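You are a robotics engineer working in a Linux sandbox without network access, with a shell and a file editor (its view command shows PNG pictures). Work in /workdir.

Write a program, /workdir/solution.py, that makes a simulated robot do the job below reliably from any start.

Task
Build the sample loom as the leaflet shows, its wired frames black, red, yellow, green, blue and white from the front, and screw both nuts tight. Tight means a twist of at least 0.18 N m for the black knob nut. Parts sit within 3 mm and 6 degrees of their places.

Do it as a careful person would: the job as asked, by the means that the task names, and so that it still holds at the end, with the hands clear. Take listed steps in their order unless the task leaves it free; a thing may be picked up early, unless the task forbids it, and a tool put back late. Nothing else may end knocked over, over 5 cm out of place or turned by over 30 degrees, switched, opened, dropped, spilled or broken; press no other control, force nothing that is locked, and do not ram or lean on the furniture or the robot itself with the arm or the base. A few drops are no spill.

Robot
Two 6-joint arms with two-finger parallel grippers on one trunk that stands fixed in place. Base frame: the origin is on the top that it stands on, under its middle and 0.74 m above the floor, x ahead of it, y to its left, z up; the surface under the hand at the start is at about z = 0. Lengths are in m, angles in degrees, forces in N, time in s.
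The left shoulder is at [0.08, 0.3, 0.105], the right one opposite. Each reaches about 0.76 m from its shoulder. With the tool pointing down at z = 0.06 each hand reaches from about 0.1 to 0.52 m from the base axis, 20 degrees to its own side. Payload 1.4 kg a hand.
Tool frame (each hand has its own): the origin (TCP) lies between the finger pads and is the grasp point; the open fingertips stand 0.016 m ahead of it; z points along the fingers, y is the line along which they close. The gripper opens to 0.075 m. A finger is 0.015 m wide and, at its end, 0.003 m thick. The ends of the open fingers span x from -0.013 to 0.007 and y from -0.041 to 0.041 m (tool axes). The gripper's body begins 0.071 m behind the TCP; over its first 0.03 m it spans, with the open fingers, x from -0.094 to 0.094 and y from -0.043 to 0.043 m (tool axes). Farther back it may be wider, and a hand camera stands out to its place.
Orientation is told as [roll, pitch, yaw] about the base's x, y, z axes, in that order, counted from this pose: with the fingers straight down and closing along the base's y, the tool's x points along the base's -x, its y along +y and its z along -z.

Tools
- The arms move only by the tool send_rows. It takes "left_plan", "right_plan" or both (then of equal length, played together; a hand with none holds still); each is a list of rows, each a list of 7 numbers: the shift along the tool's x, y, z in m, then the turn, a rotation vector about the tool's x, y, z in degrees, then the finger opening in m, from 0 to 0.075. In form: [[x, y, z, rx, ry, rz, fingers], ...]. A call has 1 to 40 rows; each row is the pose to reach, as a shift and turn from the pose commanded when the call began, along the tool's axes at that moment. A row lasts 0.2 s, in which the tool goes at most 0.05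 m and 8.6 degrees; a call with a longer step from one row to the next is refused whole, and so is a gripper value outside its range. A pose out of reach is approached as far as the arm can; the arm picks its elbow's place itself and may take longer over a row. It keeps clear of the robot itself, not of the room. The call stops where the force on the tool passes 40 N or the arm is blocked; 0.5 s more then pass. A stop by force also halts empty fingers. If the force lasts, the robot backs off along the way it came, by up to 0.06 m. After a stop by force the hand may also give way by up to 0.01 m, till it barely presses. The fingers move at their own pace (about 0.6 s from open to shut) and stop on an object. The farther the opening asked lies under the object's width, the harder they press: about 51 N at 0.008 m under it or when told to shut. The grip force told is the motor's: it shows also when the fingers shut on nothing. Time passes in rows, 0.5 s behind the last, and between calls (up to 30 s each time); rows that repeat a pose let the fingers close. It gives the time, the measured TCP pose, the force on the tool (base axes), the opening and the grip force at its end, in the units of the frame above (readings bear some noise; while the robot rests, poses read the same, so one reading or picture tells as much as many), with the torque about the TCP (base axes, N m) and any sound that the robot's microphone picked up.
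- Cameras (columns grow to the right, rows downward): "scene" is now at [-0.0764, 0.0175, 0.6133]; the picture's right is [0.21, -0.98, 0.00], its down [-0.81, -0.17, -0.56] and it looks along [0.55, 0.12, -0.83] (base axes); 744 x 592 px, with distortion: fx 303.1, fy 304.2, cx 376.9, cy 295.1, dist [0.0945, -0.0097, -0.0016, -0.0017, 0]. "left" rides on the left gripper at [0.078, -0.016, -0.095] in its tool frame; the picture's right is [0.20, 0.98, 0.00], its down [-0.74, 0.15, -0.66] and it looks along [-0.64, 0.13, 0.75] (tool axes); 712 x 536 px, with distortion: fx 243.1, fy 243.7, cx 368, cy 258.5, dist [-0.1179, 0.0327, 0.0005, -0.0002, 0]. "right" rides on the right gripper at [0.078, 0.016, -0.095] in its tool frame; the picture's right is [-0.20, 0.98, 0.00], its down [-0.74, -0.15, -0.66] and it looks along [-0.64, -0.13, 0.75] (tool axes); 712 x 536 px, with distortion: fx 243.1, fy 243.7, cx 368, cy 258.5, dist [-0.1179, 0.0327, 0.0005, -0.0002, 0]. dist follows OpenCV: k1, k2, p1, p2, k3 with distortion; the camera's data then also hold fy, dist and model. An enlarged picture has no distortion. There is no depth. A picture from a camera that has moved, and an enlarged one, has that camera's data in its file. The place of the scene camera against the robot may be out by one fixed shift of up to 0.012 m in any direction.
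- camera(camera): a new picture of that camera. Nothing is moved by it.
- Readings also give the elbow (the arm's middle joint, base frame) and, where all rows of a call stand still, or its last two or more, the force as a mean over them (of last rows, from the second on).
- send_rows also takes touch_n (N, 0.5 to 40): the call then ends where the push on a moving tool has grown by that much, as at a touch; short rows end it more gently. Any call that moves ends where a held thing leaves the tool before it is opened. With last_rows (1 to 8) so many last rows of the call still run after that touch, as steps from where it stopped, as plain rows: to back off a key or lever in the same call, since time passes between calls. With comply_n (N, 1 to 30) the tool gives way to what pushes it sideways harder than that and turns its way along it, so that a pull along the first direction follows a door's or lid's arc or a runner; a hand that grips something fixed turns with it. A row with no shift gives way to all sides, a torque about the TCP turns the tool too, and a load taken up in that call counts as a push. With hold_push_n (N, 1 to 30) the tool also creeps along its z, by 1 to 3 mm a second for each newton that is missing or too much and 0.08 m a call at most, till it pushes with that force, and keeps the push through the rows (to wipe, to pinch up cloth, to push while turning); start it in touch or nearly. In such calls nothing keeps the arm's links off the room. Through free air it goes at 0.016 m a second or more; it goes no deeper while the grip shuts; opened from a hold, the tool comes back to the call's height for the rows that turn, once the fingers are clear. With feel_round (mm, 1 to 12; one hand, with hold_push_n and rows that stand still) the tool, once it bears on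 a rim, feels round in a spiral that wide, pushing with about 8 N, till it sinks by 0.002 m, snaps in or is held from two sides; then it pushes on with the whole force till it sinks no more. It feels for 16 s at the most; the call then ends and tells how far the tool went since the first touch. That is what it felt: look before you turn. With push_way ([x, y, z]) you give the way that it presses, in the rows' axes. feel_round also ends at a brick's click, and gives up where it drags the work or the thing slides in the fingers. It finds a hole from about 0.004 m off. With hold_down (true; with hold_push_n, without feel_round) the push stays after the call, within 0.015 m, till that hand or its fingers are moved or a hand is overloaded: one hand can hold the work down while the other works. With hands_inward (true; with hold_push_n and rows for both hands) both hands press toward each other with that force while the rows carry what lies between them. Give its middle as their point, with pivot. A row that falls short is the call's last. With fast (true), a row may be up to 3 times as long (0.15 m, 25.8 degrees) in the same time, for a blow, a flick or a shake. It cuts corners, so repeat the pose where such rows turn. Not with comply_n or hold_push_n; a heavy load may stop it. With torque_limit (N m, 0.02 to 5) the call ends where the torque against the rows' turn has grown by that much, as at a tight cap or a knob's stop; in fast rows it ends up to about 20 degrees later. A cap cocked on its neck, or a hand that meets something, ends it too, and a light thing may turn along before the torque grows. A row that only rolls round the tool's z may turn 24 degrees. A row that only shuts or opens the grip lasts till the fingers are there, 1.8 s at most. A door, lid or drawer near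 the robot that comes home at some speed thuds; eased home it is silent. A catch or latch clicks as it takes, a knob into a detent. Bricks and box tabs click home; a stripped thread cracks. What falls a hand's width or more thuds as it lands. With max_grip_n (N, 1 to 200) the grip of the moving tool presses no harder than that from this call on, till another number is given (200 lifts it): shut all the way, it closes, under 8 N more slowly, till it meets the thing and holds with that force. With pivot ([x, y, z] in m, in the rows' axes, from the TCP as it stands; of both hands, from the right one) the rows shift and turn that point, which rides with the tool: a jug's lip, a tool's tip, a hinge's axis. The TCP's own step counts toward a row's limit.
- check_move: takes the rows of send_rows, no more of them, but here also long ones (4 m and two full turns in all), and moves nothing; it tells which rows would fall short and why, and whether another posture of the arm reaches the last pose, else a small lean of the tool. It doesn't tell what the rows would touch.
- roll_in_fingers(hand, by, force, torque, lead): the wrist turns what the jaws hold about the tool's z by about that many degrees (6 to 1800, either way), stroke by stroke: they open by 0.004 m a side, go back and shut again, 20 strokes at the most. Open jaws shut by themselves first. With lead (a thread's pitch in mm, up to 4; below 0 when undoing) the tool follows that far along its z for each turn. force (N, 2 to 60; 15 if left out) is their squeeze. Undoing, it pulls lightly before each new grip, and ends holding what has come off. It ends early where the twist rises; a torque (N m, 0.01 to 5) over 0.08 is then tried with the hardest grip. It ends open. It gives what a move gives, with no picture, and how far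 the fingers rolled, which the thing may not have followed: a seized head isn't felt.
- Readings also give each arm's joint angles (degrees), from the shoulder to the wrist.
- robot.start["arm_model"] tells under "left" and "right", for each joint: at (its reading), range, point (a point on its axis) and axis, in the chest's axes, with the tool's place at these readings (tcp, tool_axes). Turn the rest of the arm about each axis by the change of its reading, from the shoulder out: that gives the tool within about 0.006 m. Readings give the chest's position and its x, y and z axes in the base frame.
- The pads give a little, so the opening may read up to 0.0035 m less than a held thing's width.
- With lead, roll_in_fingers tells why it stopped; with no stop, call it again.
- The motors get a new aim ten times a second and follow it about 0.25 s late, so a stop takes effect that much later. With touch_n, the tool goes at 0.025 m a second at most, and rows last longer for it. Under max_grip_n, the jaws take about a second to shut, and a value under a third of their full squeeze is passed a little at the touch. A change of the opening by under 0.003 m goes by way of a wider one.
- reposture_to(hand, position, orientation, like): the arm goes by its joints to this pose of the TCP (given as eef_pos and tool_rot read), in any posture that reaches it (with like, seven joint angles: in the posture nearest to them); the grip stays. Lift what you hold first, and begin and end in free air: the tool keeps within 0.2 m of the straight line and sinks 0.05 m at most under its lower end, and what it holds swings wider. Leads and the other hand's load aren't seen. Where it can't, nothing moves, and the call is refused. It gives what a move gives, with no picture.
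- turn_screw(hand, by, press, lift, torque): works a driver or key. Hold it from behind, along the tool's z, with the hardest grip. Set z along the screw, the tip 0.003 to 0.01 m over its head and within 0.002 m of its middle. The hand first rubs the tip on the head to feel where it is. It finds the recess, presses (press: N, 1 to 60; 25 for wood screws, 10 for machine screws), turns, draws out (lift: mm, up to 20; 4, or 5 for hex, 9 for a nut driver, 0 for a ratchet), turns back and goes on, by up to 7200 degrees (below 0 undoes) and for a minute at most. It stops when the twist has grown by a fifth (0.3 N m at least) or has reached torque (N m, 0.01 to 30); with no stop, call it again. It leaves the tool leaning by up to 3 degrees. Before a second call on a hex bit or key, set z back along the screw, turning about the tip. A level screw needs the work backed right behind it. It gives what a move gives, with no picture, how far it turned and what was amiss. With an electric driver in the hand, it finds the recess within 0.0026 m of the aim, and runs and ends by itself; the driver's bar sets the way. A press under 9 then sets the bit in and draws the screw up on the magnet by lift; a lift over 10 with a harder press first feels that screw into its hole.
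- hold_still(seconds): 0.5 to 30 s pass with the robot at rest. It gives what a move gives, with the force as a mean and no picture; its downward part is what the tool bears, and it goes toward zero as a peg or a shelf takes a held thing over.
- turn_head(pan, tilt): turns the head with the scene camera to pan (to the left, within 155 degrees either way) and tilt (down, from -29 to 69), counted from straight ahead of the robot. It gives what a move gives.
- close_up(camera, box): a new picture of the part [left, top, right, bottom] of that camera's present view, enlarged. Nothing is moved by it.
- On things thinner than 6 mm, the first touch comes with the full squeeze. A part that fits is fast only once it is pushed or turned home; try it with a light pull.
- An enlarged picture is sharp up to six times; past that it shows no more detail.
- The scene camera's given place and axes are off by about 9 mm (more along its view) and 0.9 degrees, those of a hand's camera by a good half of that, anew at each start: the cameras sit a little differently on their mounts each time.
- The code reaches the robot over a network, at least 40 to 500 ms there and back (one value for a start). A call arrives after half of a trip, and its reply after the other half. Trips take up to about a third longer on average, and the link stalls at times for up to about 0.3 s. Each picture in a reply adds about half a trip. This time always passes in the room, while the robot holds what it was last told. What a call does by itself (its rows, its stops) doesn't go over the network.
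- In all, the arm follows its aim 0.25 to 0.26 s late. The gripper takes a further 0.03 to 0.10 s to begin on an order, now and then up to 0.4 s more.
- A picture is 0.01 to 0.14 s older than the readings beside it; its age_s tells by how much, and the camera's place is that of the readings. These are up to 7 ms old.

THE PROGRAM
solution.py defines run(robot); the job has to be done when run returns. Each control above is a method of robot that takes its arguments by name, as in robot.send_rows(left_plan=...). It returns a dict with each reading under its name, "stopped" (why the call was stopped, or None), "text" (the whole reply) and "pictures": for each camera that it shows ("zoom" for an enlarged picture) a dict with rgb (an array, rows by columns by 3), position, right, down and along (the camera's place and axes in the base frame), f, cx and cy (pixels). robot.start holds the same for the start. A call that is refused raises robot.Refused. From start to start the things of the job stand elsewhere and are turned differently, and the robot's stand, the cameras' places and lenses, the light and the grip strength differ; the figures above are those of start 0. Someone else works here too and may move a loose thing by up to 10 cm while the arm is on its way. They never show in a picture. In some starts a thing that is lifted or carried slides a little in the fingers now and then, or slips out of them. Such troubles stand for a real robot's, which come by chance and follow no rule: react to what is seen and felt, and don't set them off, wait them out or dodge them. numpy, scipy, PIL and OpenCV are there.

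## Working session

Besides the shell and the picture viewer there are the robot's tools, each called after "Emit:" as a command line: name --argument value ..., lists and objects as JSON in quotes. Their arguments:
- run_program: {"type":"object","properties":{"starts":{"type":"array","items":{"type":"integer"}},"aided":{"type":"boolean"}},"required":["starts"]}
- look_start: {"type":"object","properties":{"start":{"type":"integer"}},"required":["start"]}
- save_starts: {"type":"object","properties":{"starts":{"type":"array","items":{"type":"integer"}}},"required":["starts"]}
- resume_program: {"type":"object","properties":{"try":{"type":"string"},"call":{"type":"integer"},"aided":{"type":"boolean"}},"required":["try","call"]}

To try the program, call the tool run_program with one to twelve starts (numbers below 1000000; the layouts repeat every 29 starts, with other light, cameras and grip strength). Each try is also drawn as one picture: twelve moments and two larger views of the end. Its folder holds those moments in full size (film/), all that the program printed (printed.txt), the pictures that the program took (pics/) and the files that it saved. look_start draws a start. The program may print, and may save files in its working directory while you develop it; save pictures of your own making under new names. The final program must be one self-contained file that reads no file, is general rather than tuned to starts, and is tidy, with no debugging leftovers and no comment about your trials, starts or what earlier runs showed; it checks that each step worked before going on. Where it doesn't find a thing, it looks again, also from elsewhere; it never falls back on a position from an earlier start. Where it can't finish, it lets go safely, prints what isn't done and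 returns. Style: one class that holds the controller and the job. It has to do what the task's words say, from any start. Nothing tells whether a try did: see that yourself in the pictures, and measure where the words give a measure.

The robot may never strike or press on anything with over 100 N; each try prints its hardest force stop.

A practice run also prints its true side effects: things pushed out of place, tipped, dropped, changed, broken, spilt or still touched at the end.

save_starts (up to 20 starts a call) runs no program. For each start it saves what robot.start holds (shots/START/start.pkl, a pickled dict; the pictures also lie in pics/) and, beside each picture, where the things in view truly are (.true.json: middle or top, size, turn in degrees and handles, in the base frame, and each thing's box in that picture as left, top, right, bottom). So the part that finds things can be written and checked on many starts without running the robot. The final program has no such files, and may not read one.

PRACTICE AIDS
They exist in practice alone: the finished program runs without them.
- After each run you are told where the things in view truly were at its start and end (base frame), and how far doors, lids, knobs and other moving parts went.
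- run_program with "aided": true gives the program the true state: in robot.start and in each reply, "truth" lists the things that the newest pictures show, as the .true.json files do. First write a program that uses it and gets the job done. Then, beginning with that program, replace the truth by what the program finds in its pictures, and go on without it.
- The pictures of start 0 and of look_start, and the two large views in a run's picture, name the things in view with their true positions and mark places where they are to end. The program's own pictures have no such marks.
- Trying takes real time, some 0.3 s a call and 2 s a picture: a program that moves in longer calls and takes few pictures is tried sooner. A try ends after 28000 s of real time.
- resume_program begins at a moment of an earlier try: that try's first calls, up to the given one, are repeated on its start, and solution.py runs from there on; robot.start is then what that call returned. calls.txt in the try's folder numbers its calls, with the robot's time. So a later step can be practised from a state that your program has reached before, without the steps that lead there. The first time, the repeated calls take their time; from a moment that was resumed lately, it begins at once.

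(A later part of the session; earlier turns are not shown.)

```bash
cd /workdir; cat src/d_vision.py src/e1_search.py src/e2_trace.py
```

```text
# ---------------------------------------------------------------- fitting shapes to pictures

LUMA = np.array([0.3, 0.5, 0.2], 'f4')
LOG_COLOURS = np.log(np.array(list(COLOURS.values())) + 15.0)
REACH = 7
FEWEST_EDGES = 8


def make_body(name, T, shape=None, parent=None):
    """Something with a pose on its parent. Its slots and lever tie that pose to the shared covariance."""
    return SimpleNamespace(name=name, T=T, shape=shape, parent=parent, slots=np.zeros(0, int), lever=np.eye(6))


def place_of(body):
    return body.T if body.parent is None else place_of(body.parent) @ body.T


def lineage(body):
    return [] if body is None else [body] + lineage(body.parent)


def among(body, bodies):
    return any(body is other for other in bodies)


def camera_pose(picture):
    axes = Rotation.from_matrix(np.c_[picture['right'], picture['down'], picture['along']])
    return pose(picture['position'], axes.as_matrix())


def make_shot(picture, camera):
    return SimpleNamespace(
        image=picture['rgb'].astype('f4'), camera=camera, blurred={},
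        focal=np.array([picture['f'], picture.get('fy', picture['f'])]),
        centre=np.array([picture['cx'], picture['cy']]), dist=picture.get('dist', np.zeros(5)),
        size=np.array(picture['rgb'].shape[1::-1]))


def pixels(shot, points, camera=None):
    """Where points of the base frame lie in a picture; those out of view lie far outside it."""
    camera = place_of(shot.camera) if camera is None else camera
    local = (points - camera[:3, 3]) @ camera[:3, :3]
    flat = local[..., :2] / np.maximum(local[..., 2:], 1e-3)
    flat *= np.minimum(1, 2.4 / np.maximum(np.linalg.norm(flat, axis=-1, keepdims=True), 1e-9))
    x, y = flat[..., 0], flat[..., 1]
    k1, k2, p1, p2, k3 = shot.dist
    r = x * x + y * y
    grow = 1 + r * (k1 + r * (k2 + r * k3))
    bent = np.stack([x * grow + 2 * p1 * x * y + p2 * (r + 2 * x * x),
                     y * grow + p1 * (r + 2 * y * y) + 2 * p2 * x * y], -1)
    return bent * shot.focal + shot.centre


def in_picture(shot, spots, border=4):
    return ((spots > border) & (spots < shot.size - 1 - border)).all(-1)


def colours_at(shot, spots, blur):
    if blur not in shot.blurred:
        shot.blurred[blur] = cv2.GaussianBlur(shot.image, (0, 0), blur)
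    grid = spots.reshape(len(spots), -1, 2).astype('f4')
    found = cv2.remap(shot.blurred[blur], grid, None, cv2.INTER_LINEAR, borderMode=cv2.BORDER_REPLICATE)
    return found.reshape(spots.shape[:-1] + (3,))


def contour(edges, T, eye):
    """The edge samples as they show from a point: places, outward ways, directions, and which face it."""
    eye = (eye - T[:3, 3]) @ T[:3, :3]
    sight = edges.points - eye
    sight -= edges.along * (sight * edges.along).sum(1, keepdims=True)
    across = unit(np.cross(edges.along, sight))
    front1, front2 = (edges.n1 * sight).sum(1) < 0, (edges.n2 * sight).sum(1) < 0
    out = unit(edges.n1 + edges.n2)
    rim = front1 != front2
    out[rim] = (across * np.sign((across * out).sum(1, keepdims=True)))[rim]
    curved = edges.kind == ROUND
    sine = np.minimum(edges.radius / np.maximum(np.linalg.norm(sight, axis=1), 1e-6), 0.9)[:, None]
    out[curved] = (across * np.sqrt(1 - sine ** 2) - unit(sight) * sine)[curved]
    fronting = curved | np.where(edges.kind == CONCAVE, front1 & front2, front1 | front2)
    return carry(T, edges.points + out * edges.radius[:, None]), out @ T[:3, :3].T, edges.along @ T[:3, :3].T, fronting


def visible_edges(shot, targets, scenery, scale, most=600):
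    """Sample points on the targets' edges that the camera sees, with the change of colour to expect."""
    eye = place_of(shot.camera)[:3, 3]
    rows = []
    for index, body in enumerate(targets):
        edges = body.shape.edges
        points, out, along, fronting = contour(edges, place_of(body), eye)
        spots = pixels(shot, points)
        stretch = np.linalg.norm(pixels(shot, points + along * edges.length[:, None]) - spots, axis=1)
        stretch *= fronting & in_picture(shot, spots)
        run = np.cumsum(stretch)
        keep = np.flatnonzero(np.diff(run // max(2 + 1.5 * scale, run[-1] / (2 * most)), prepend=0) > 0)
        rows.append((points[keep], out[keep], along[keep], np.full(len(keep), index), keep,
                     edges.number[keep] + 1000 * index, edges.kind[keep], edges.slack[keep]))
    points, out, along, owner, sample, edge, kind, slack = [np.concatenate(column) for column in zip(*rows)]
    bodies = [(body.shape, place_of(body)) for body in scenery]
    sight = points + out * (slack[:, None] + 0.2 * MM) - eye
    length = np.linalg.norm(sight, axis=1)
    seen = cast(eye, unit(sight), bodies)[0] > length - 0.3 * MM
    points, along, owner, sample, edge, kind, slack, length = [
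        a[seen] for a in (points, along, owner, sample, edge, kind, slack, length)]
    spots = pixels(shot, points)
    across = unit(np.cross(along, points - eye))
    normal = unit(pixels(shot, points + along * 1e-5) - spots)[:, ::-1] * [1, -1]
    zoom = ((pixels(shot, points + across * 1e-5) - spots) * normal).sum(1) / 1e-5
    step = across * (np.sign(zoom) * np.maximum(1.2 * scale / (np.abs(zoom) + 1), slack))[:, None]
    (far1, stuff1, face1, _), (far2, stuff2, face2, _) = [
        cast(eye, unit(points + sign * step - eye), bodies) for sign in (1, -1)]
    change = LOG_COLOURS[stuff1] - LOG_COLOURS[stuff2]
    brighter = change @ LUMA
    tint = change - change.mean(1, keepdims=True)
    tint = 2.0 * unit(tint) * np.minimum(1, np.linalg.norm(tint, axis=1, keepdims=True) / 0.2)
    lean = np.clip(brighter / 0.9 + 0.45 * (face1[:, 2] - face2[:, 2]), -1, 1)
    distinct = (stuff1 != stuff2) | ((face1 * face2).sum(1) < 0.9) | (np.abs(far1 - far2) > 6 * MM)
    keep = distinct & (np.minimum(far1, far2) > length - 0.012 - 8 * np.linalg.norm(step, axis=1))
    crowd = np.bincount(edge[keep], minlength=edge.max(initial=0) + 1)[edge]
    weight = np.where(kind == CONCAVE, 0.5, 1.0) / np.sqrt(1 + crowd / 8)
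    weight /= np.maximum(1, cKDTree(spots[keep]).query_ball_point(spots, 7 * scale, return_length=True) / 4.7)
    local = np.zeros_like(points)
    for index, body in enumerate(targets):
        local[owner == index] = carry(inverse(place_of(body)), points[owner == index])
    return SimpleNamespace(
        local=local[keep], owner=owner[keep], sample=sample[keep], normal=normal[keep], weight=weight[keep],
        zoom=np.abs(zoom[keep]), unsigned=(1 / (1 + np.abs(lean)))[keep].astype('f4'),
        signed=(tint + (lean / (1 + np.abs(lean)))[:, None] * LUMA)[keep].astype('f4'))


def edge_motion(shot, marks, targets, free):
    """The samples' pixels, and how these move with the whitened steps of the free bodies."""
    points = np.zeros_like(marks.local)
    for index, body in enumerate(targets):
        points[marks.owner == index] = carry(place_of(body), marks.local[marks.owner == index])
    spots = pixels(shot, points)
    slope = np.stack([pixels(shot, points + way * 1e-6) - spots for way in np.eye(3)], -1) / 1e-6
    motion = 0
    for body, root in free:
        T = place_of(body)
        sign = np.array([among(body, lineage(target)) for target in targets], float)[marks.owner]
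        sign -= among(body, lineage(shot.camera))
        shift = slope @ T[:3, :3] * sign[:, None, None]
        motion = motion + np.concatenate([shift, np.cross(carry(inverse(T), points)[:, None], shift)], -1) @ root
    return spots, motion


def edge_response(change, marks, rows=slice(None)):
    """How well relative changes of colour (sample, place, colour) agree with the edge expected."""
    return np.abs(change @ LUMA) * marks.unsigned[rows, None] + np.einsum('npc,nc->np', change, marks.signed[rows])


def saturate(response):
    response = np.maximum(response, 0) ** 2
    return response / (response + 0.12 ** 2)


def edge_candidates(shot, marks, spots, scale):
    """The best few edges across each sample: their offsets in pixels and their strengths."""
    steps = np.arange(-REACH - 2, REACH + 3) * scale
    tangent = marks.normal[:, ::-1] * [1, -1]
    grid = (spots[:, None, None] + steps[:, None, None] * marks.normal[:, None, None]
            + np.array([-1.5, 0, 1.5])[:, None] * scale * tangent[:, None, None])
    profile = colours_at(shot, grid, 0.6 * scale).mean(2)
    level = profile.mean(1, keepdims=True) + 15
    response = edge_response((profile[:, 2:] - profile[:, :-2]) / level, marks) * 1.5
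    before, here, after = response[:, :-2], response[:, 1:-1], response[:, 2:]
    strength = saturate(here) * ((here > before) & (here >= after))
    offset = steps[2:-2] + scale * 0.5 * (after - before) / np.maximum(2 * here - before - after, 1e-6)
    best = np.argsort(-strength, axis=1)[:, :3]
    return np.take_along_axis(offset, best, 1), np.take_along_axis(strength, best, 1)


def fit(shot, targets, scenery, cov, rng, beam=6):
    """Finds the poses of the uncertain bodies and the camera that lay the targets' edges on the picture's.

    Nothing is changed. The result tells the share of the outline that found an edge, the poses, and
    the step and covariance of the shared estimate; it is None if too little is in view.
    """
    chains = [b for body in targets + [shot.camera] for b in lineage(body)]
    bodies = list({id(b): b for b in chains if len(b.slots)}.values())
    shared = np.hstack([cov[:, b.slots] @ b.lever.T for b in bodies])
    values, vectors = np.linalg.eigh(np.vstack([b.lever @ shared[b.slots] for b in bodies]))
    vectors, deviations = vectors[:, values > 1e-11], np.sqrt(values[values > 1e-11])
    free = list(zip(bodies, np.split(vectors * deviations, len(bodies))))
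    before = [body.T for body in bodies]

    def move(state):
        for (body, root), T in zip(free, before):
            body.T = T @ nudge(root @ state)

    def outline(state, scale):
        move(state)
        return visible_edges(shot, targets, scenery, scale)

    def settle(state, marks, scale, widths):
        move(state)
        spots, motion = edge_motion(shot, marks, targets, free)
        found, strength = edge_candidates(shot, marks, spots, scale)
        slope, blur = np.einsum('na,nak->nk', marks.normal, motion), np.hypot(0.8 * scale, 0.15 * MM * marks.zoom)
        step = np.zeros(len(state))
        for width in widths:
            near = strength * np.exp(-0.5 * ((found - (slope @ step)[:, None]) / (width * blur[:, None])) ** 2)
            share = near / (near.sum(1, keepdims=True) + 0.25) * (marks.weight / blur ** 2 / width)[:, None]
            normal = np.eye(len(state)) + slope.T @ (slope * share.sum(1)[:, None])
            step = np.linalg.solve(normal, slope.T @ (share * found).sum(1) - state)
        state = state + step
        support = marks.weight @ near.max(1) / (marks.weight.sum() + 3)
        return SimpleNamespace(state=state, support=support, score=support - 0.002 * (state @ state), normal=normal)

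    def search():
        rest = np.zeros(len(deviations))
        marks = outline(rest, 1)
        if len(marks.owner) < FEWEST_EDGES:
            return None
        doubt = np.sqrt(np.median((edge_motion(shot, marks, targets, free)[1] ** 2).sum((1, 2))))
        ladder = 2 ** np.arange(int(np.clip(np.log2(doubt / 4), 0, 2)), -1, -1)
        coarse = outline(rest, ladder[0]) if ladder[0] > 1 else marks
        coarse = coarse if len(coarse.owner) >= FEWEST_EDGES else marks
        guesses = [rest] + likely_states(shot, coarse, *edge_motion(shot, coarse, targets, free), ladder[0],
                                         int(np.clip(12 * doubt ** 2, 300, 12000)), beam if doubt > 2.5 else 1, rng)
        for scale in ladder:
            fits = []
            for state in guesses:
                own = outline(state, scale) if len(ladder) > 1 else marks
                if len(own.owner) >= FEWEST_EDGES:
                    first = settle(state, own, scale, np.geomspace(3, 1.3, 8))
                    fits.append(settle(first.state, own, scale, np.geomspace(1.8, 1, 8)))
            fits.sort(key=lambda f: -f.score)
            guesses = [f.state for f in fits[:max(2, len(fits) // 2)]]
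        marks = outline(guesses[0], 1) if guesses else None
        if marks is None or len(marks.owner) < FEWEST_EDGES:
            return None
        result = settle(guesses[0], marks, 1, np.geomspace(1.5, 1, 10))
        gain = shared @ vectors / deviations
        result.step, result.count = gain @ result.state, len(marks.owner)
        result.cov = cov - gain @ (np.eye(len(rest)) - np.linalg.inv(result.normal)) @ gain.T
        return result

    outcome = search()
    move(np.zeros(len(deviations)))
    return outcome


def likely_states(shot, marks, spots, motion, scale, trials, wanted, rng):
    """Tries random steps of the bodies and returns the best few that differ from each other."""
    states = rng.standard_normal((trials, motion.shape[-1])) * rng.uniform(0.3, 1.3, (trials, 1))
    rows = np.unique(np.linspace(0, len(spots) - 1, 200).astype(int))
    moved = (spots[rows, :, None] + motion[rows] @ states.T).transpose(0, 2, 1).astype('f4')
    one, other = [colours_at(shot, moved + sign * 1.5 * scale * marks.normal[rows, None].astype('f4'), 0.8 * scale)
                  for sign in BOTH]
    found = saturate(0.6 * edge_response((one - other) / ((one + other) / 2 + 15), marks, rows))
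    scores = marks.weight[rows] @ found / marks.weight[rows].sum() - 0.002 * (states ** 2).sum(1)
    shifts, best = moved[::10].transpose(1, 0, 2) / scale, []
    for _ in range(wanted):
        best.append(scores.argmax())
        scores[np.linalg.norm(shifts - shifts[best[-1]], axis=2).mean(1) < 2.5] = -9
    return list(states[best])


# ---------------------------------------------------------------- searching a picture

def projection(shot):
    """The matrix that takes points of the base frame into an undistorted picture."""
    return np.vstack([np.c_[np.diag(shot.focal), shot.centre], [0, 0, 1]]) @ inverse(place_of(shot.camera))[:3]


def overhead(shot, scenery, points, pitch):
    """The picture as if the camera looked straight down, and a mask of where it shows none of the scenery."""
    eye = place_of(shot.camera)[:3, 3]
    flat = (points - eye)[:, :2] * [1, -1] * eye[2] / np.maximum(eye[2] - points[:, 2:], 0.4 * eye[2]) / pitch
    view = SimpleNamespace(camera=make_body('overhead', pose(eye, rot('x', 180))), blurred={}, dist=np.zeros(5),
                           focal=np.full(2, eye[2] / pitch), centre=8 - flat.min(0), size=np.ptp(flat, axis=0).astype(int) + 16)
    warp = projection(shot)[:, :3] @ np.linalg.inv(projection(view)[:, :3])
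    blur = max(0.5, 0.4 * shot.focal[0] * pitch / np.linalg.norm(points.mean(0) - eye))
    view.image = cv2.warpPerspective(cv2.GaussianBlur(shot.image, (0, 0), blur), warp, tuple(view.size),
                                     flags=cv2.INTER_LINEAR | cv2.WARP_INVERSE_MAP, borderMode=cv2.BORDER_REPLICATE)
    grid = np.stack(np.meshgrid(*[(np.arange(size // 4) + 0.5) * size / (size // 4) for size in view.size]), -1)
    rays = unit(np.c_[(grid.reshape(-1, 2) - view.centre) / view.focal * [1, -1], -np.ones(grid.size // 2)])
    clear = (cast(eye, rays, [(b.shape, place_of(b)) for b in scenery])[3] < 0) & in_picture(shot, pixels(shot, eye + rays))
    return view, cv2.resize(clear.reshape(grid.shape[:2]).astype('f4'), tuple(view.size))


def spot(shot, shape, rests, scenery, centre, half, step=0.004):
    """Lays a shape's outline on an undistorted picture, in each way of resting, at each place of a grid.

    Returns the best poses round the centre with their scores, the best first.
    """
    reach = carry(np.array(rests), shape.corners).reshape(-1, 3)
    reach = np.array([reach.min(0), reach.max(0)]) + np.outer((-1, 1), [*half, 0])
    view, mask = overhead(shot, scenery, centre + np.array(list(itertools.product(*reach.T))), 0.45 * step)
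    levels = np.log(cv2.GaussianBlur(view.image, (0, 0), 0.6) + 15)
    slopes = [cv2.Sobel(levels, -1, *way, scale=0.3) for way in ((1, 0), (0, 1))]
    project, ways, answers = projection(view), {}, {}

    def answer(way, unsigned, *signed):
        if way not in ways:
            cos, sin = np.cos(way * np.pi / 8), np.sin(way * np.pi / 8)
            ways[way] = (cv2.addWeighted(slopes[0], cos, slopes[1], sin, 0),
                         np.abs(cv2.addWeighted(slopes[0], -sin, slopes[1], cos, 0) @ LUMA))
        across, askew = ways[way]
        response = np.abs(across @ LUMA) * (unsigned / 4) + across @ (np.array(signed, 'f4') / 4) - askew
        return (cv2.dilate(saturate(response), np.ones((3, 3))) - 0.15) * mask

    size = tuple((2 * np.asarray(half) / step + 1).astype(int))
    corner = np.array([-half[0], -half[1], 0])
    best, which = np.zeros(size[::-1], 'f4'), np.zeros(size[::-1], int)
    for index, rest in enumerate(rests):
        body = make_body('sought', pose(centre) @ rest, shape)
        marks = visible_edges(view, [body], [body], 0.7, 60)
        if len(marks.owner) < FEWEST_EDGES:
            continue
        rows = np.searchsorted(np.cumsum(marks.weight), (np.arange(48) + 0.5) / 48 * marks.weight.sum())
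        keys = np.c_[np.arctan2(marks.normal[:, 1], marks.normal[:, 0]) * 8 / np.pi, 4 * marks.unsigned, 4 * marks.signed]
        total = np.zeros_like(best)
        for key, point in zip(map(tuple, np.round(keys[rows]).tolist()), carry(body.T, marks.local[rows]) + corner):
            if key not in answers:
                answers[key] = answer(*key)
            grid = np.c_[project[:, :2] * step, project @ np.r_[point, 1]]
            total += cv2.warpPerspective(answers[key], grid, size, flags=cv2.INTER_NEAREST | cv2.WARP_INVERSE_MAP)
        which[total > best], best = index, np.maximum(best, total)
    rows, columns = np.nonzero((best == cv2.dilate(best, np.ones((7, 7)))) & (best > 4))
    found = [(best[r, c] / 48, pose(centre + corner + [c * step, r * step, 0]) @ rests[which[r, c]])
             for r, c in zip(rows, columns)]
    return sorted(found, key=lambda entry: -entry[0])[:40]


def colour_misfit(shot, body, scenery, rng):
    """How far a thing's hue, taken against the table's, is from its drawing's."""
    eye, T = place_of(shot.camera)[:3, 3], place_of(body)
    near = rng.uniform(body.shape.low, body.shape.high, (300, 3))
    points = carry(T, np.vstack([near, near + rng.normal(0, 0.05, near.shape)]))
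    points = points[in_picture(shot, pixels(shot, points))]
    _, material, _, met = cast(eye, unit(points - eye), [(b.shape, place_of(b)) for b in [body] + scenery])
    if min((met == 0).sum(), (met < 0).sum()) < 10:
        return 0.0
    excess = np.log(colours_at(shot, pixels(shot, points), 0.8) + 15) - LOG_COLOURS[material]
    return np.std(np.median(excess[met == 0], axis=0) - np.median(excess[met < 0], axis=0))


def top_colour(shot, T):
    """The colour, as logarithms, along the top bar of a wired frame."""
    points = np.array([(0, y, z) for y, z in ((-45, 62), (-30, 62), (30, 62), (45, 62), (-5, 82), (5, 82))]) * MM
    return np.log(np.median(colours_at(shot, pixels(shot, carry(T, points)), 0.8), axis=0) + 15)


def name_colours(colours):
    """The frames' names for six colours, whatever the light's own colour."""
    expected = LOG_COLOURS[[MATERIALS.index(name) for name in FRAMES]]
    misfit = ((colours - colours.mean(0))[:, None] - (expected - expected.mean(0))) @ (np.eye(3) - 0.2)
    return [FRAMES[index] for index in linear_sum_assignment((misfit ** 2).sum(-1))[1]]


# ---------------------------------------------------------------- searching for a part that may lie any way

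NEARBY = np.array([0.15, 0.15])
VOXEL, BLOCK = 0.004, (111, 111, 55)


def material_misfit(image, colour):
    """How unlike each pixel is to a material of that colour, in light or in shade."""
    shade = np.log((image @ LUMA + 2) / (colour @ LUMA + 2))
    tint = np.log((image + 15) / (np.minimum(np.exp(shade)[..., None] * colour, 255) + 15))
    return np.log1p(tint.var(-1) / 0.025 ** 2 + (shade / np.where(shade > 0, 0.35, 0.7)) ** 2)


def likeness(shot, shape):
    """Half-size pictures of how much better a part's colour explains each pixel than the scenery, and of its distance."""
    camera, size = place_of(shot.camera), shot.size // 2
    image = cv2.resize(cv2.GaussianBlur(shot.image, (0, 0), 0.8), tuple(size), interpolation=cv2.INTER_AREA)
    grid = np.stack(np.meshgrid(*[2 * np.arange(n) + 0.5 for n in size]), -1).reshape(-1, 2)
    rays = unit(np.c_[(grid - shot.centre) / shot.focal, np.ones(len(grid))]) @ camera[:3, :3].T
    distance, material, normal, _ = cast(camera[:3, 3], rays, [(body.shape, body.T) for body in shot.scenery])
    ends = camera[:2, 3] + rays[:, :2] * distance[:, None]
    material[((ends < shot.table[0]) | (ends > shot.table[1])).any(1)] = MATERIALS.index('paper')
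    material, colours = material.reshape(size[::-1]), np.array(list(COLOURS.values()), 'f4')
    known = ~np.isin(material, [MATERIALS.index(name) for name in ('paper', 'finger')])
    lit = (image + 1) / (0.65 + 0.35 * normal[:, 2].clip(0).reshape(*known.shape, 1))
    if known.sum() > 500:
        colours *= np.median((lit / colours[material])[known], axis=0)
    usual = np.minimum(material_misfit(image, colours[MATERIALS.index('table')]) + 1, 4)
    for index in np.unique(material):
        mask = (material == index).astype('u1')
        inside = lit[cv2.erode(mask, np.ones((3, 3))) > 0]
        if len(inside) > 300 and material_misfit(np.median(inside, axis=0), colours[index]) < 2.3:
            colours[index] = np.median(inside, axis=0)
        usual = np.where(cv2.dilate(mask, np.ones((5, 5))), np.minimum(usual, material_misfit(image, colours[index])), usual)
    better = np.clip(usual - material_misfit(image, colours[shape.materials[0]]), -1.5, np.where(known, 2, 0.5))
    return better.astype('f4'), distance.reshape(known.shape).astype('f4')


def evidence(shots, shape, points):
    """How much the pictures speak for a part's filling each point of a plane or block; hidden points say nothing."""
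    total, views = 0.0, 0.0
    for shot in shots:
        spots = pixels(shot, points).reshape(len(points), -1, 2).astype('f4')
        better, distance = [cv2.remap(picture, spots / 2 - 0.25, None, cv2.INTER_LINEAR, borderValue=0).reshape(points.shape[:-1])
                            for picture in likeness(shot, shape)]
        shown = np.linalg.norm(points - place_of(shot.camera)[:3, 3], axis=-1) < distance + VOXEL
        total, views = total + better * shown, views + shown
    return total / (views + 1.5)


def evidence_block(shots, shape, low, fixtures):
    """The evidence for a part in a block of cells; it cannot be inside other things, in the table or beyond the block."""
    grid = low + np.moveaxis(np.indices(BLOCK), 0, -1) * VOXEL
    block = evidence(shots, shape, grid)
    block[[0, -1]] = block[:, [0, -1]] = block[..., -1] = -0.3
    block[(grid[..., 2] < 0) | (depth_inside(grid, fixtures) > 1.5 * MM)] = -1
    return block


def distinct(poses, shape, wanted):
    """The first few poses that do not lay a shape in the same place."""
    kept, least = [], 0.06 * np.linalg.norm(shape.high - shape.low)
    for T in poses:
        if len(kept) < wanted and all(
                cKDTree(carry(other, shape.corners)).query(carry(T, shape.corners))[0].max() > least for other in kept):
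            kept.append(T)
    return kept


def climb(scores, poses, inner, rng):
    """Lets the best of many poses climb by random steps, each about some point of the part. The best comes first."""
    for kept, count, stride in ((600, 40, 0.35), (200, 80, 0.2), (60, 200, 0.1)):
        poses = poses[np.argsort(-scores(poses, count))[:kept]]
        for _ in range(12):
            steps = rng.standard_normal((kept, 20, 6)) * rng.uniform(0.1, 1, (kept, 20, 1)) ** 2 * stride
            steps *= sizes(80, 85) * (rng.random((kept, 20, 6)) < 0.6) * (np.arange(20) > 0)[:, None]
            pivots = pose(rng.choice(inner, (kept, 20)))
            trials = poses[:, None] @ pivots @ nudge(steps.reshape(-1, 6)).reshape(kept, 20, 4, 4) @ inverse(pivots)
            poses = trials[np.arange(kept), scores(trials, count).argmax(1)]
    return poses[np.argsort(-scores(poses, count))]


def ways_to_rest(name, shape):
    """For each side that a part can lie on, its poses on the table at all headings."""
    if name == 'nut':
        headings = {0: [0], 180: [0], 90: range(0, 360, 15)}
    else:
        headings = {0: range(0, 180, 4), 90: range(0, 360, 4) if name in ('side', *FRAMES) else []}
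    return [[offset(yaw=yaw) @ lying(name, shape, lean)[0] for yaw in yaws] for lean, yaws in headings.items() if yaws]


def trace(shots, part, centre, fixtures, rng):
    """Searches pictures from several sides for a part that may lie any way round a place. Returns its pose or None."""
    shape, low = part.shape, np.r_[centre[:2] - VOXEL * BLOCK[0] / 2, -2 * VOXEL]
    block, inner = evidence_block(shots, shape, low, fixtures), filling(shape, 200, rng)

    def scores(poses, count=None):
        cells = np.rint((carry(poses, inner[:count]) - low) / VOXEL).astype(int)
        return block.take(np.ravel_multi_index(np.moveaxis(cells, -1, 0), BLOCK, mode='clip')).mean(-1)

    odds = np.maximum(block, 0).ravel().astype(float) ** 3 + 1e-9
    cells = np.transpose(np.unravel_index(rng.choice(len(odds), 40000, p=odds / odds.sum()), BLOCK))
    poses = pose(low + cells * VOXEL, Rotation.random(len(cells), rng).as_matrix()) @ pose(-rng.choice(inner, len(cells)))
    guesses = distinct(climb(scores, poses, inner, rng), shape, 12)
    if part.name == 'nut':
        turns = [offset(roll=roll, yaw=yaw) for roll in range(0, 181, 20) for yaw in range(0, 360, 25)]
        guesses = distinct([pose(guesses[0][:3, 3]) @ turn for turn in turns], shape, 90)
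    for shot, rests in itertools.product(shots[::2], ways_to_rest(part.name, shape)):
        guesses += [T for _, T in spot(shot, shape, rests, shot.scenery, centre * [1, 1, 0], NEARBY)[:2]]
    best, most = None, -np.inf
    for support, T in (fit_to_all(shots, shape, guess, rng) for guess in guesses):
        sunk = np.maximum(depth_inside(carry(T, inner), fixtures), -carry(T, inner)[:, 2]) > 3 * MM
        afloat = clearance(T[None], shape.balls, fixtures)[0] > 8 * MM
        score = support + 0.2 * scores(T) - 0.1 * (missed(part, T) + afloat)
        if support > 0.42 and sunk.mean() < 0.15 and score > most:
            best, most = T, score
    return best


def colour_clue(shots, shape, span):
    """The place on the table, within a span of y, where the pictures show most of a part's colour; or None."""
    grid = np.stack(np.meshgrid(np.arange(0.05, 0.65, 0.005), np.arange(*span, 0.005), 0.02), -1)[:, :, 0]
    patches = cv2.GaussianBlur(np.max([evidence([shot], shape, grid) for shot in shots], axis=0).clip(0.25) - 0.25, (0, 0), 3)
    return grid.reshape(-1, 3)[patches.argmax()] if patches.max() > 0.1 else None


def missed(part, T):
    """How often a part could not be taken where it seemed to be."""
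    return sum(np.linalg.norm(T[:3, 3] - place) < 0.02 for place in part.missed)


def fit_to_all(shots, shape, T, rng):
    """Lays a part's edges on one picture after the other. Returns the share that found an edge, and the pose."""
    body, cov = make_body('sought', T, shape), np.kron(np.diag([1, 0]), spread(5, 6))
    body.slots = np.arange(6)
    for _ in range(2):
        support = count = 0
        for shot in shots:
            shot.camera.slots = 6 + body.slots
            cov[6:], cov[:, 6:] = 0, 0
            cov[6:, 6:] = spread(1, 0.25)
            result = fit(shot, [body], shot.scenery + [body], cov, rng, 3)
            if result is not None:
                support, count = support + result.support * result.count ** 0.5, count + result.count ** 0.5
                if result.score > 0.35:
                    body.T, cov = body.T @ nudge(result.step[:6]), result.cov
        if support < 0.3 * count:
            break
        cov[:6, :6] += spread(1.5, 1.5)
    return support / (count + 3), body.T
```

```bash
cd /workdir; cat src/f1_grips.py src/f2_paths.py
```

```text
# ---------------------------------------------------------------- grips

def holds(name):
    """Where a part can be pinched: place, heading of the tool, width, height of the fingertips' lowest corner, cost."""
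    if name == 'side':
        return [((x, 0, z), 0, 12, z - 12, abs(x) * 0.02 + (103 - z) * 0.01) for x in (-32, -16, 0, 16, 32) for z in (103, 85)]
    if name in FRAMES:
        return [((0, 0, 72), 90, 6, 64, 0), ((0, 0, 68), 90, 6, 55, 0), ((0, 0, 73), 0, 22, 65, 0.6)]
    if name == 'nut':
        return [((0, 0, 2), 0, 29, -4, 0)]
    width, reach, depths = {'bar': (16, 45, (5,)), 'rail': (40, 60, (3.5,)), 'cloth': (22.6, 30, (8, 5.5, 3.5)),
                            'warp': (28, 30, (9, 6, 3.5))}[name]
    return [((0, y, 1), 90, width, -depth, abs(y) * 0.03 + (depths[0] - depth) * 0.4)
            for y in np.linspace(-reach, reach, 7) for depth in depths]


def symmetries(name):
    """Turns that leave a part as it is, as far as gripping and fitting it go, and what each costs."""
    rolls = range(-40, 41, 8) if name in ('cloth', 'warp') else (0,)
    turns = list(itertools.product(range(0, 360, 10 if name == 'nut' else 180), rolls))
    return np.array([offset(yaw=yaw, pitch=roll) for yaw, roll in turns]), np.array([0.02 * abs(roll) for _, roll in turns])


def upright(name, T):
    """The same pose of a part, told with its z axis as near to upward as its symmetry allows."""
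    rolls = range(0, 360, {'bar': 90, 'rail': 180, 'cloth': 45, 'warp': 45}.get(name, 360))
    return max((T @ offset(pitch=roll) for roll in rolls), key=lambda turned: turned[2, 2])


def lying(name, shape, lean):
    """A part's poses on the table when it is rolled about its length by an angle, one for each of its symmetries."""
    poses = pose(R=rot('x' if name == 'side' else 'y', lean)) @ symmetries(name)[0]
    poses[:, 2, 3] = -carry(poses, shape.corners)[..., 2].min(1)
    return poses


def make_grip(shape, mount, tools, width, costs):
    """Those of the tool's poses, in a part's frame, in which nothing of the hand but its pads meets the part."""
    fingers, housing = hand_balls(mount, (width + 2) * MM)
    clear = ((clearance(tools, fingers, [(shape, pose())], False) > 0)
             & (clearance(tools, housing, [(shape, pose())], False) > 4 * MM))
    return SimpleNamespace(tools=tools[clear], width=width * MM, costs=costs[clear])


def fitting_grips(name, shape, mount):
    """The grips, from above, by which a part can be fitted."""
    grips = []
    for place, yaw, width, lowest, cost in holds(name):
        tilts = np.arange(-35, 61, 5)
        tools = tool_pose(np.zeros(3), yaw, tilts)
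        tips, pads = carry(tools, np.array([(-3.9, 0, 16), (6.1, 0, 16)]) * MM), carry(tools, np.array([(0, 0, 9)]) * MM)
        tools[:, :2, 3] = np.array(place[:2]) * MM - pads[:, 0, :2]
        tools[:, 2, 3] = lowest * MM - tips[..., 2].min(1)
        grips.append(make_grip(shape, mount, tools, width, cost + 0.015 * np.abs(tilts - 10) + 0.08 * np.maximum(0, tilts - 45)))
    return [grip for grip in grips if len(grip.tools)]


def pinches(name):
    """Where a part that lies any way can be pinched: places, the ways along which the fingers close, and the width."""
    X, Y, Z = np.eye(3)
    if name == 'side':
        rim = [(16, 8), (48, 8), (80, 8), (112, 8), (117, 32), (96, 56), (50, 74), (32, 107), (16, 107)]
        return [([(s * x, 0, z) for x, z in rim for s in BOTH], [Y], 12),
                ([(s * 104.65, 0, z) for z in (57, 60) for s in BOTH], [X], 38.7)]
    if name in FRAMES:
        rim = [(12, 5), (38, 5), (73, 10), (73, 31), (73, 52), (36, 57), (3, 74)]
        return [([(0, s * y, z) for y, z in rim for s in BOTH], [X], 6), ([(0, 0, 72), (0, 0, 76)], [Y], 22),
                ([(0, y, 31) for y in (-59, -32, 32, 59)], [Z], 62)]
    if name == 'nut':
        return [([(0, 0, 2)], rot('z', np.arange(0, 180, 10))[..., 0], 29)]
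    along = np.outer(np.linspace(-1, 1, 7), Y)
    if name == 'rail':
        return [(90 * along, [X], 40), (np.vstack([90 * along + s * 13 * X for s in BOTH]), [Z], 12)]
    if name == 'bar':
        return [(54 * along, [X, Z], 16)]
    return [(42 * along[::2], rot('y', np.arange(0, 180, 20))[..., 0], holds(name)[0][2])]


def rescue_grips(name, shape, mount):
    """The grips, from all sides and at several depths, by which a part can be taken up to be set down better."""
    grips = []
    for places, ways, width in pinches(name):
        squares = np.array([facing(np.zeros(3), s * way) for way in ways for s in BOTH])
        turns = squares[:, None] @ pose(R=rot('z', np.arange(0, 360, 8))) @ offset(roll=90)
        reaches = np.array([6, 9, 12, 14.5] if name == 'nut' or width > 20 else [8, 12])
        pads = np.array([offset(-1, 0, -reach) for reach in reaches])
        tools = pose(np.array(places) * MM)[:, None, None] @ turns.reshape(-1, 1, 4, 4) @ pads
        lever = np.linalg.norm(places - (shape.low + shape.high) / 2 / MM, axis=1)
        costs = np.zeros(tools.shape[:3]) + 0.01 * lever[:, None, None] + 0.05 * reaches
        grips.append(make_grip(shape, mount, tools.reshape(-1, 4, 4), width, costs.ravel()))
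    return grips


def withdrawn(tools, distance):
    """Tool poses moved up, but square to the fingers' closing line, so that these pass a part on both sides.

    The steeper that line is, the more the tool goes back along the fingers instead.
    """
    closing, back = tools[..., :3, 1], -tools[..., :3, 2]
    way = unit([0, 0, 1] - closing * closing[..., 2:] + back * 3 * np.maximum(0, np.abs(closing[..., 2:]) - 0.7))
    return pose(tools[..., :3, 3] + way * np.asarray(distance)[..., None] / np.maximum(way[..., 2:], 0.5), tools[..., :3, :3])


def height_to_clear(tools, shape, T):
    """How far the tool has to rise for its fingertips to be well above a part."""
    tips = carry(tools, np.array([(0, 0, 0.016)]))[..., 0, 2]
    return np.clip(carry(T, shape.corners)[:, 2].max() + 0.022 - tips, 0.025, 0.09)


def slides_off(tools, shape, T, balls):
    """Whether the open hand, as the balls fill it, can be taken up from a part without meeting it."""
    rises = height_to_clear(tools, shape, T)
    gaps = [clearance(withdrawn(tools, share * rises), balls, [(shape, T)], False) for share in (0.25, 0.6, 1)]
    return np.min(gaps, axis=0) > 0


# ---------------------------------------------------------------- paths

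JOINT_LEVERS = np.array([0.4, 0.45, 0.35, 0.25, 0.22, 0.13]) * DEG


def joint_distance(a, b):
    """Roughly how far the hand travels between two postures."""
    return np.linalg.norm((a - b) * JOINT_LEVERS, axis=-1)


def joint_line(a, b, step):
    return np.linspace(a, b, int(joint_distance(a, b) / step) + 2)[1:]


def short_path(start, goal, vias, passable, detour, rng):
    """The shortest free way to the goal over one or two of the postures given; or None."""
    lengths = (joint_distance(start, vias)[:, None] + joint_distance(vias[:, None], vias) + joint_distance(vias, goal)
               + rng.uniform(0.02, 0.12, (len(vias), len(vias))) * (1 - np.eye(len(vias))))
    leaves, arrives, tries = {}, {}, 0
    for i, j in zip(*np.unravel_index(np.argsort(lengths, axis=None), lengths.shape)):
        if i not in leaves:
            leaves[i] = passable(start, vias[i])
        if leaves[i] and j not in arrives:
            arrives[j] = passable(vias[j], goal)
        if leaves[i] and arrives[j]:
            if i == j or passable(vias[i], vias[j]):
                return [vias[i], goal] if i == j else [vias[i], vias[j], goal]
            tries += 1
        if tries > 60 or lengths[i, j] > joint_distance(start, goal) + detour:
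            break
    return None


def winding_path(start, goal, vias, passable):
    """Grows ways from both ends toward the postures given until two of them meet, and cuts their corners; or None."""
    def nearest(ways, posture):
        return ways[joint_distance(np.array([way[-1] for way in ways]), posture).argmin()]

    outward, inward = [[start]], [[goal]]
    for via, (ways, others) in itertools.product(vias, ((outward, inward), (inward, outward))):
        way = nearest(ways, via)
        step = joint_line(way[-1], via, 0.08)[0]
        if passable(way[-1], step):
            ways.append(way + [step])
            other = nearest(others, step)
            if passable(step, other[-1]):
                rest, path = (ways[-1] + other[::-1])[::1 if ways is outward else -1], []
                while len(rest) > 1:
                    rest = rest[next((k for k in range(len(rest) - 1, 1, -1) if passable(rest[0], rest[k])), 1):]
                    path.append(rest[0])
                return path
    return None


def plan_path(hand, start, goal, room, rng):
    """Postures to pass on the way to the goal, as far from things as can be had; None if there is no way."""
    at_start, at_goal = room(np.array([start, goal])) - 1.5 * MM
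    lifted = np.array([joint_angles(hand, raised(forward(hand, np.array([start, goal])), height))
                       for height in (0, 0.03, 0.06, 0.1, 0.15, 0.2)]).clip(JOINT_LOW + 3, JOINT_HIGH - 3)

    def passable(a, b):
        line = joint_line(a, b, max(0.012, margin))
        needed = np.minimum(at_start + 0.2 * joint_distance(line, start), at_goal + 0.2 * joint_distance(line, goal))
        return (room(line) >= np.minimum(needed, margin)).all()

    def vias(count, scatter):
        first, last = np.moveaxis(rng.choice(lifted, count), 1, 0)
        middles = first + (last - first) * rng.uniform(-0.3, 1.3, (count, 1)).clip(0, 1)
        found = np.vstack([*lifted[1:], middles + rng.standard_normal((count, 6)) * rng.uniform(2, scatter, (count, 1))])
        found = found[(leeway(found) > 1) & (forward(hand, found)[:, 0, 3] < 0.66)]
        return found[room(found) >= np.minimum(margin, max(at_start, at_goal) + 0.005)]

    for margin in (0.03, 0.02, 0.014, 0.01, 0.007, 0.005):
        path = [goal] if passable(start, goal) else short_path(start, goal, vias(240, 20), passable, 0.012 / margin, rng)
        if path is None and margin < 0.015:
            path = winding_path(start, goal, vias(600, 45), passable)
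        if path:
            return path
    return None


def rows_between(start, poses, shift=0.046, turn=8.0):
    """The poses with as many more between them as keep each step within a row's limits."""
    rows = []
    for T in poses:
        step = gap(start, T)
        count = int(max(np.linalg.norm(step[:3]) / shift, np.linalg.norm(step[3:]) / DEG / turn)) + 1
        rows.extend(between(start, T, np.arange(1, count + 1) / count))
        start = T
    return np.array(rows)


def best_correction(lever, error):
    """The joint step that best removes a scaled error, given that each joint that moves stops a little off."""
    best, least = np.zeros(6), error @ error
    for chosen in itertools.product((0.0, 1.0), repeat=6):
        used = lever * chosen
        step = np.linalg.solve(used.T @ used + 0.3 * np.eye(6), used.T @ error)
        cost = ((error - used @ step) ** 2).sum() + ((used * STOP_SCATTER) ** 2).sum() + 0.3 * step @ step
        if cost < least and np.abs(step[np.array(chosen) > 0]).min(initial=1) > 0.05:
            best, least = step, cost
    return best
```

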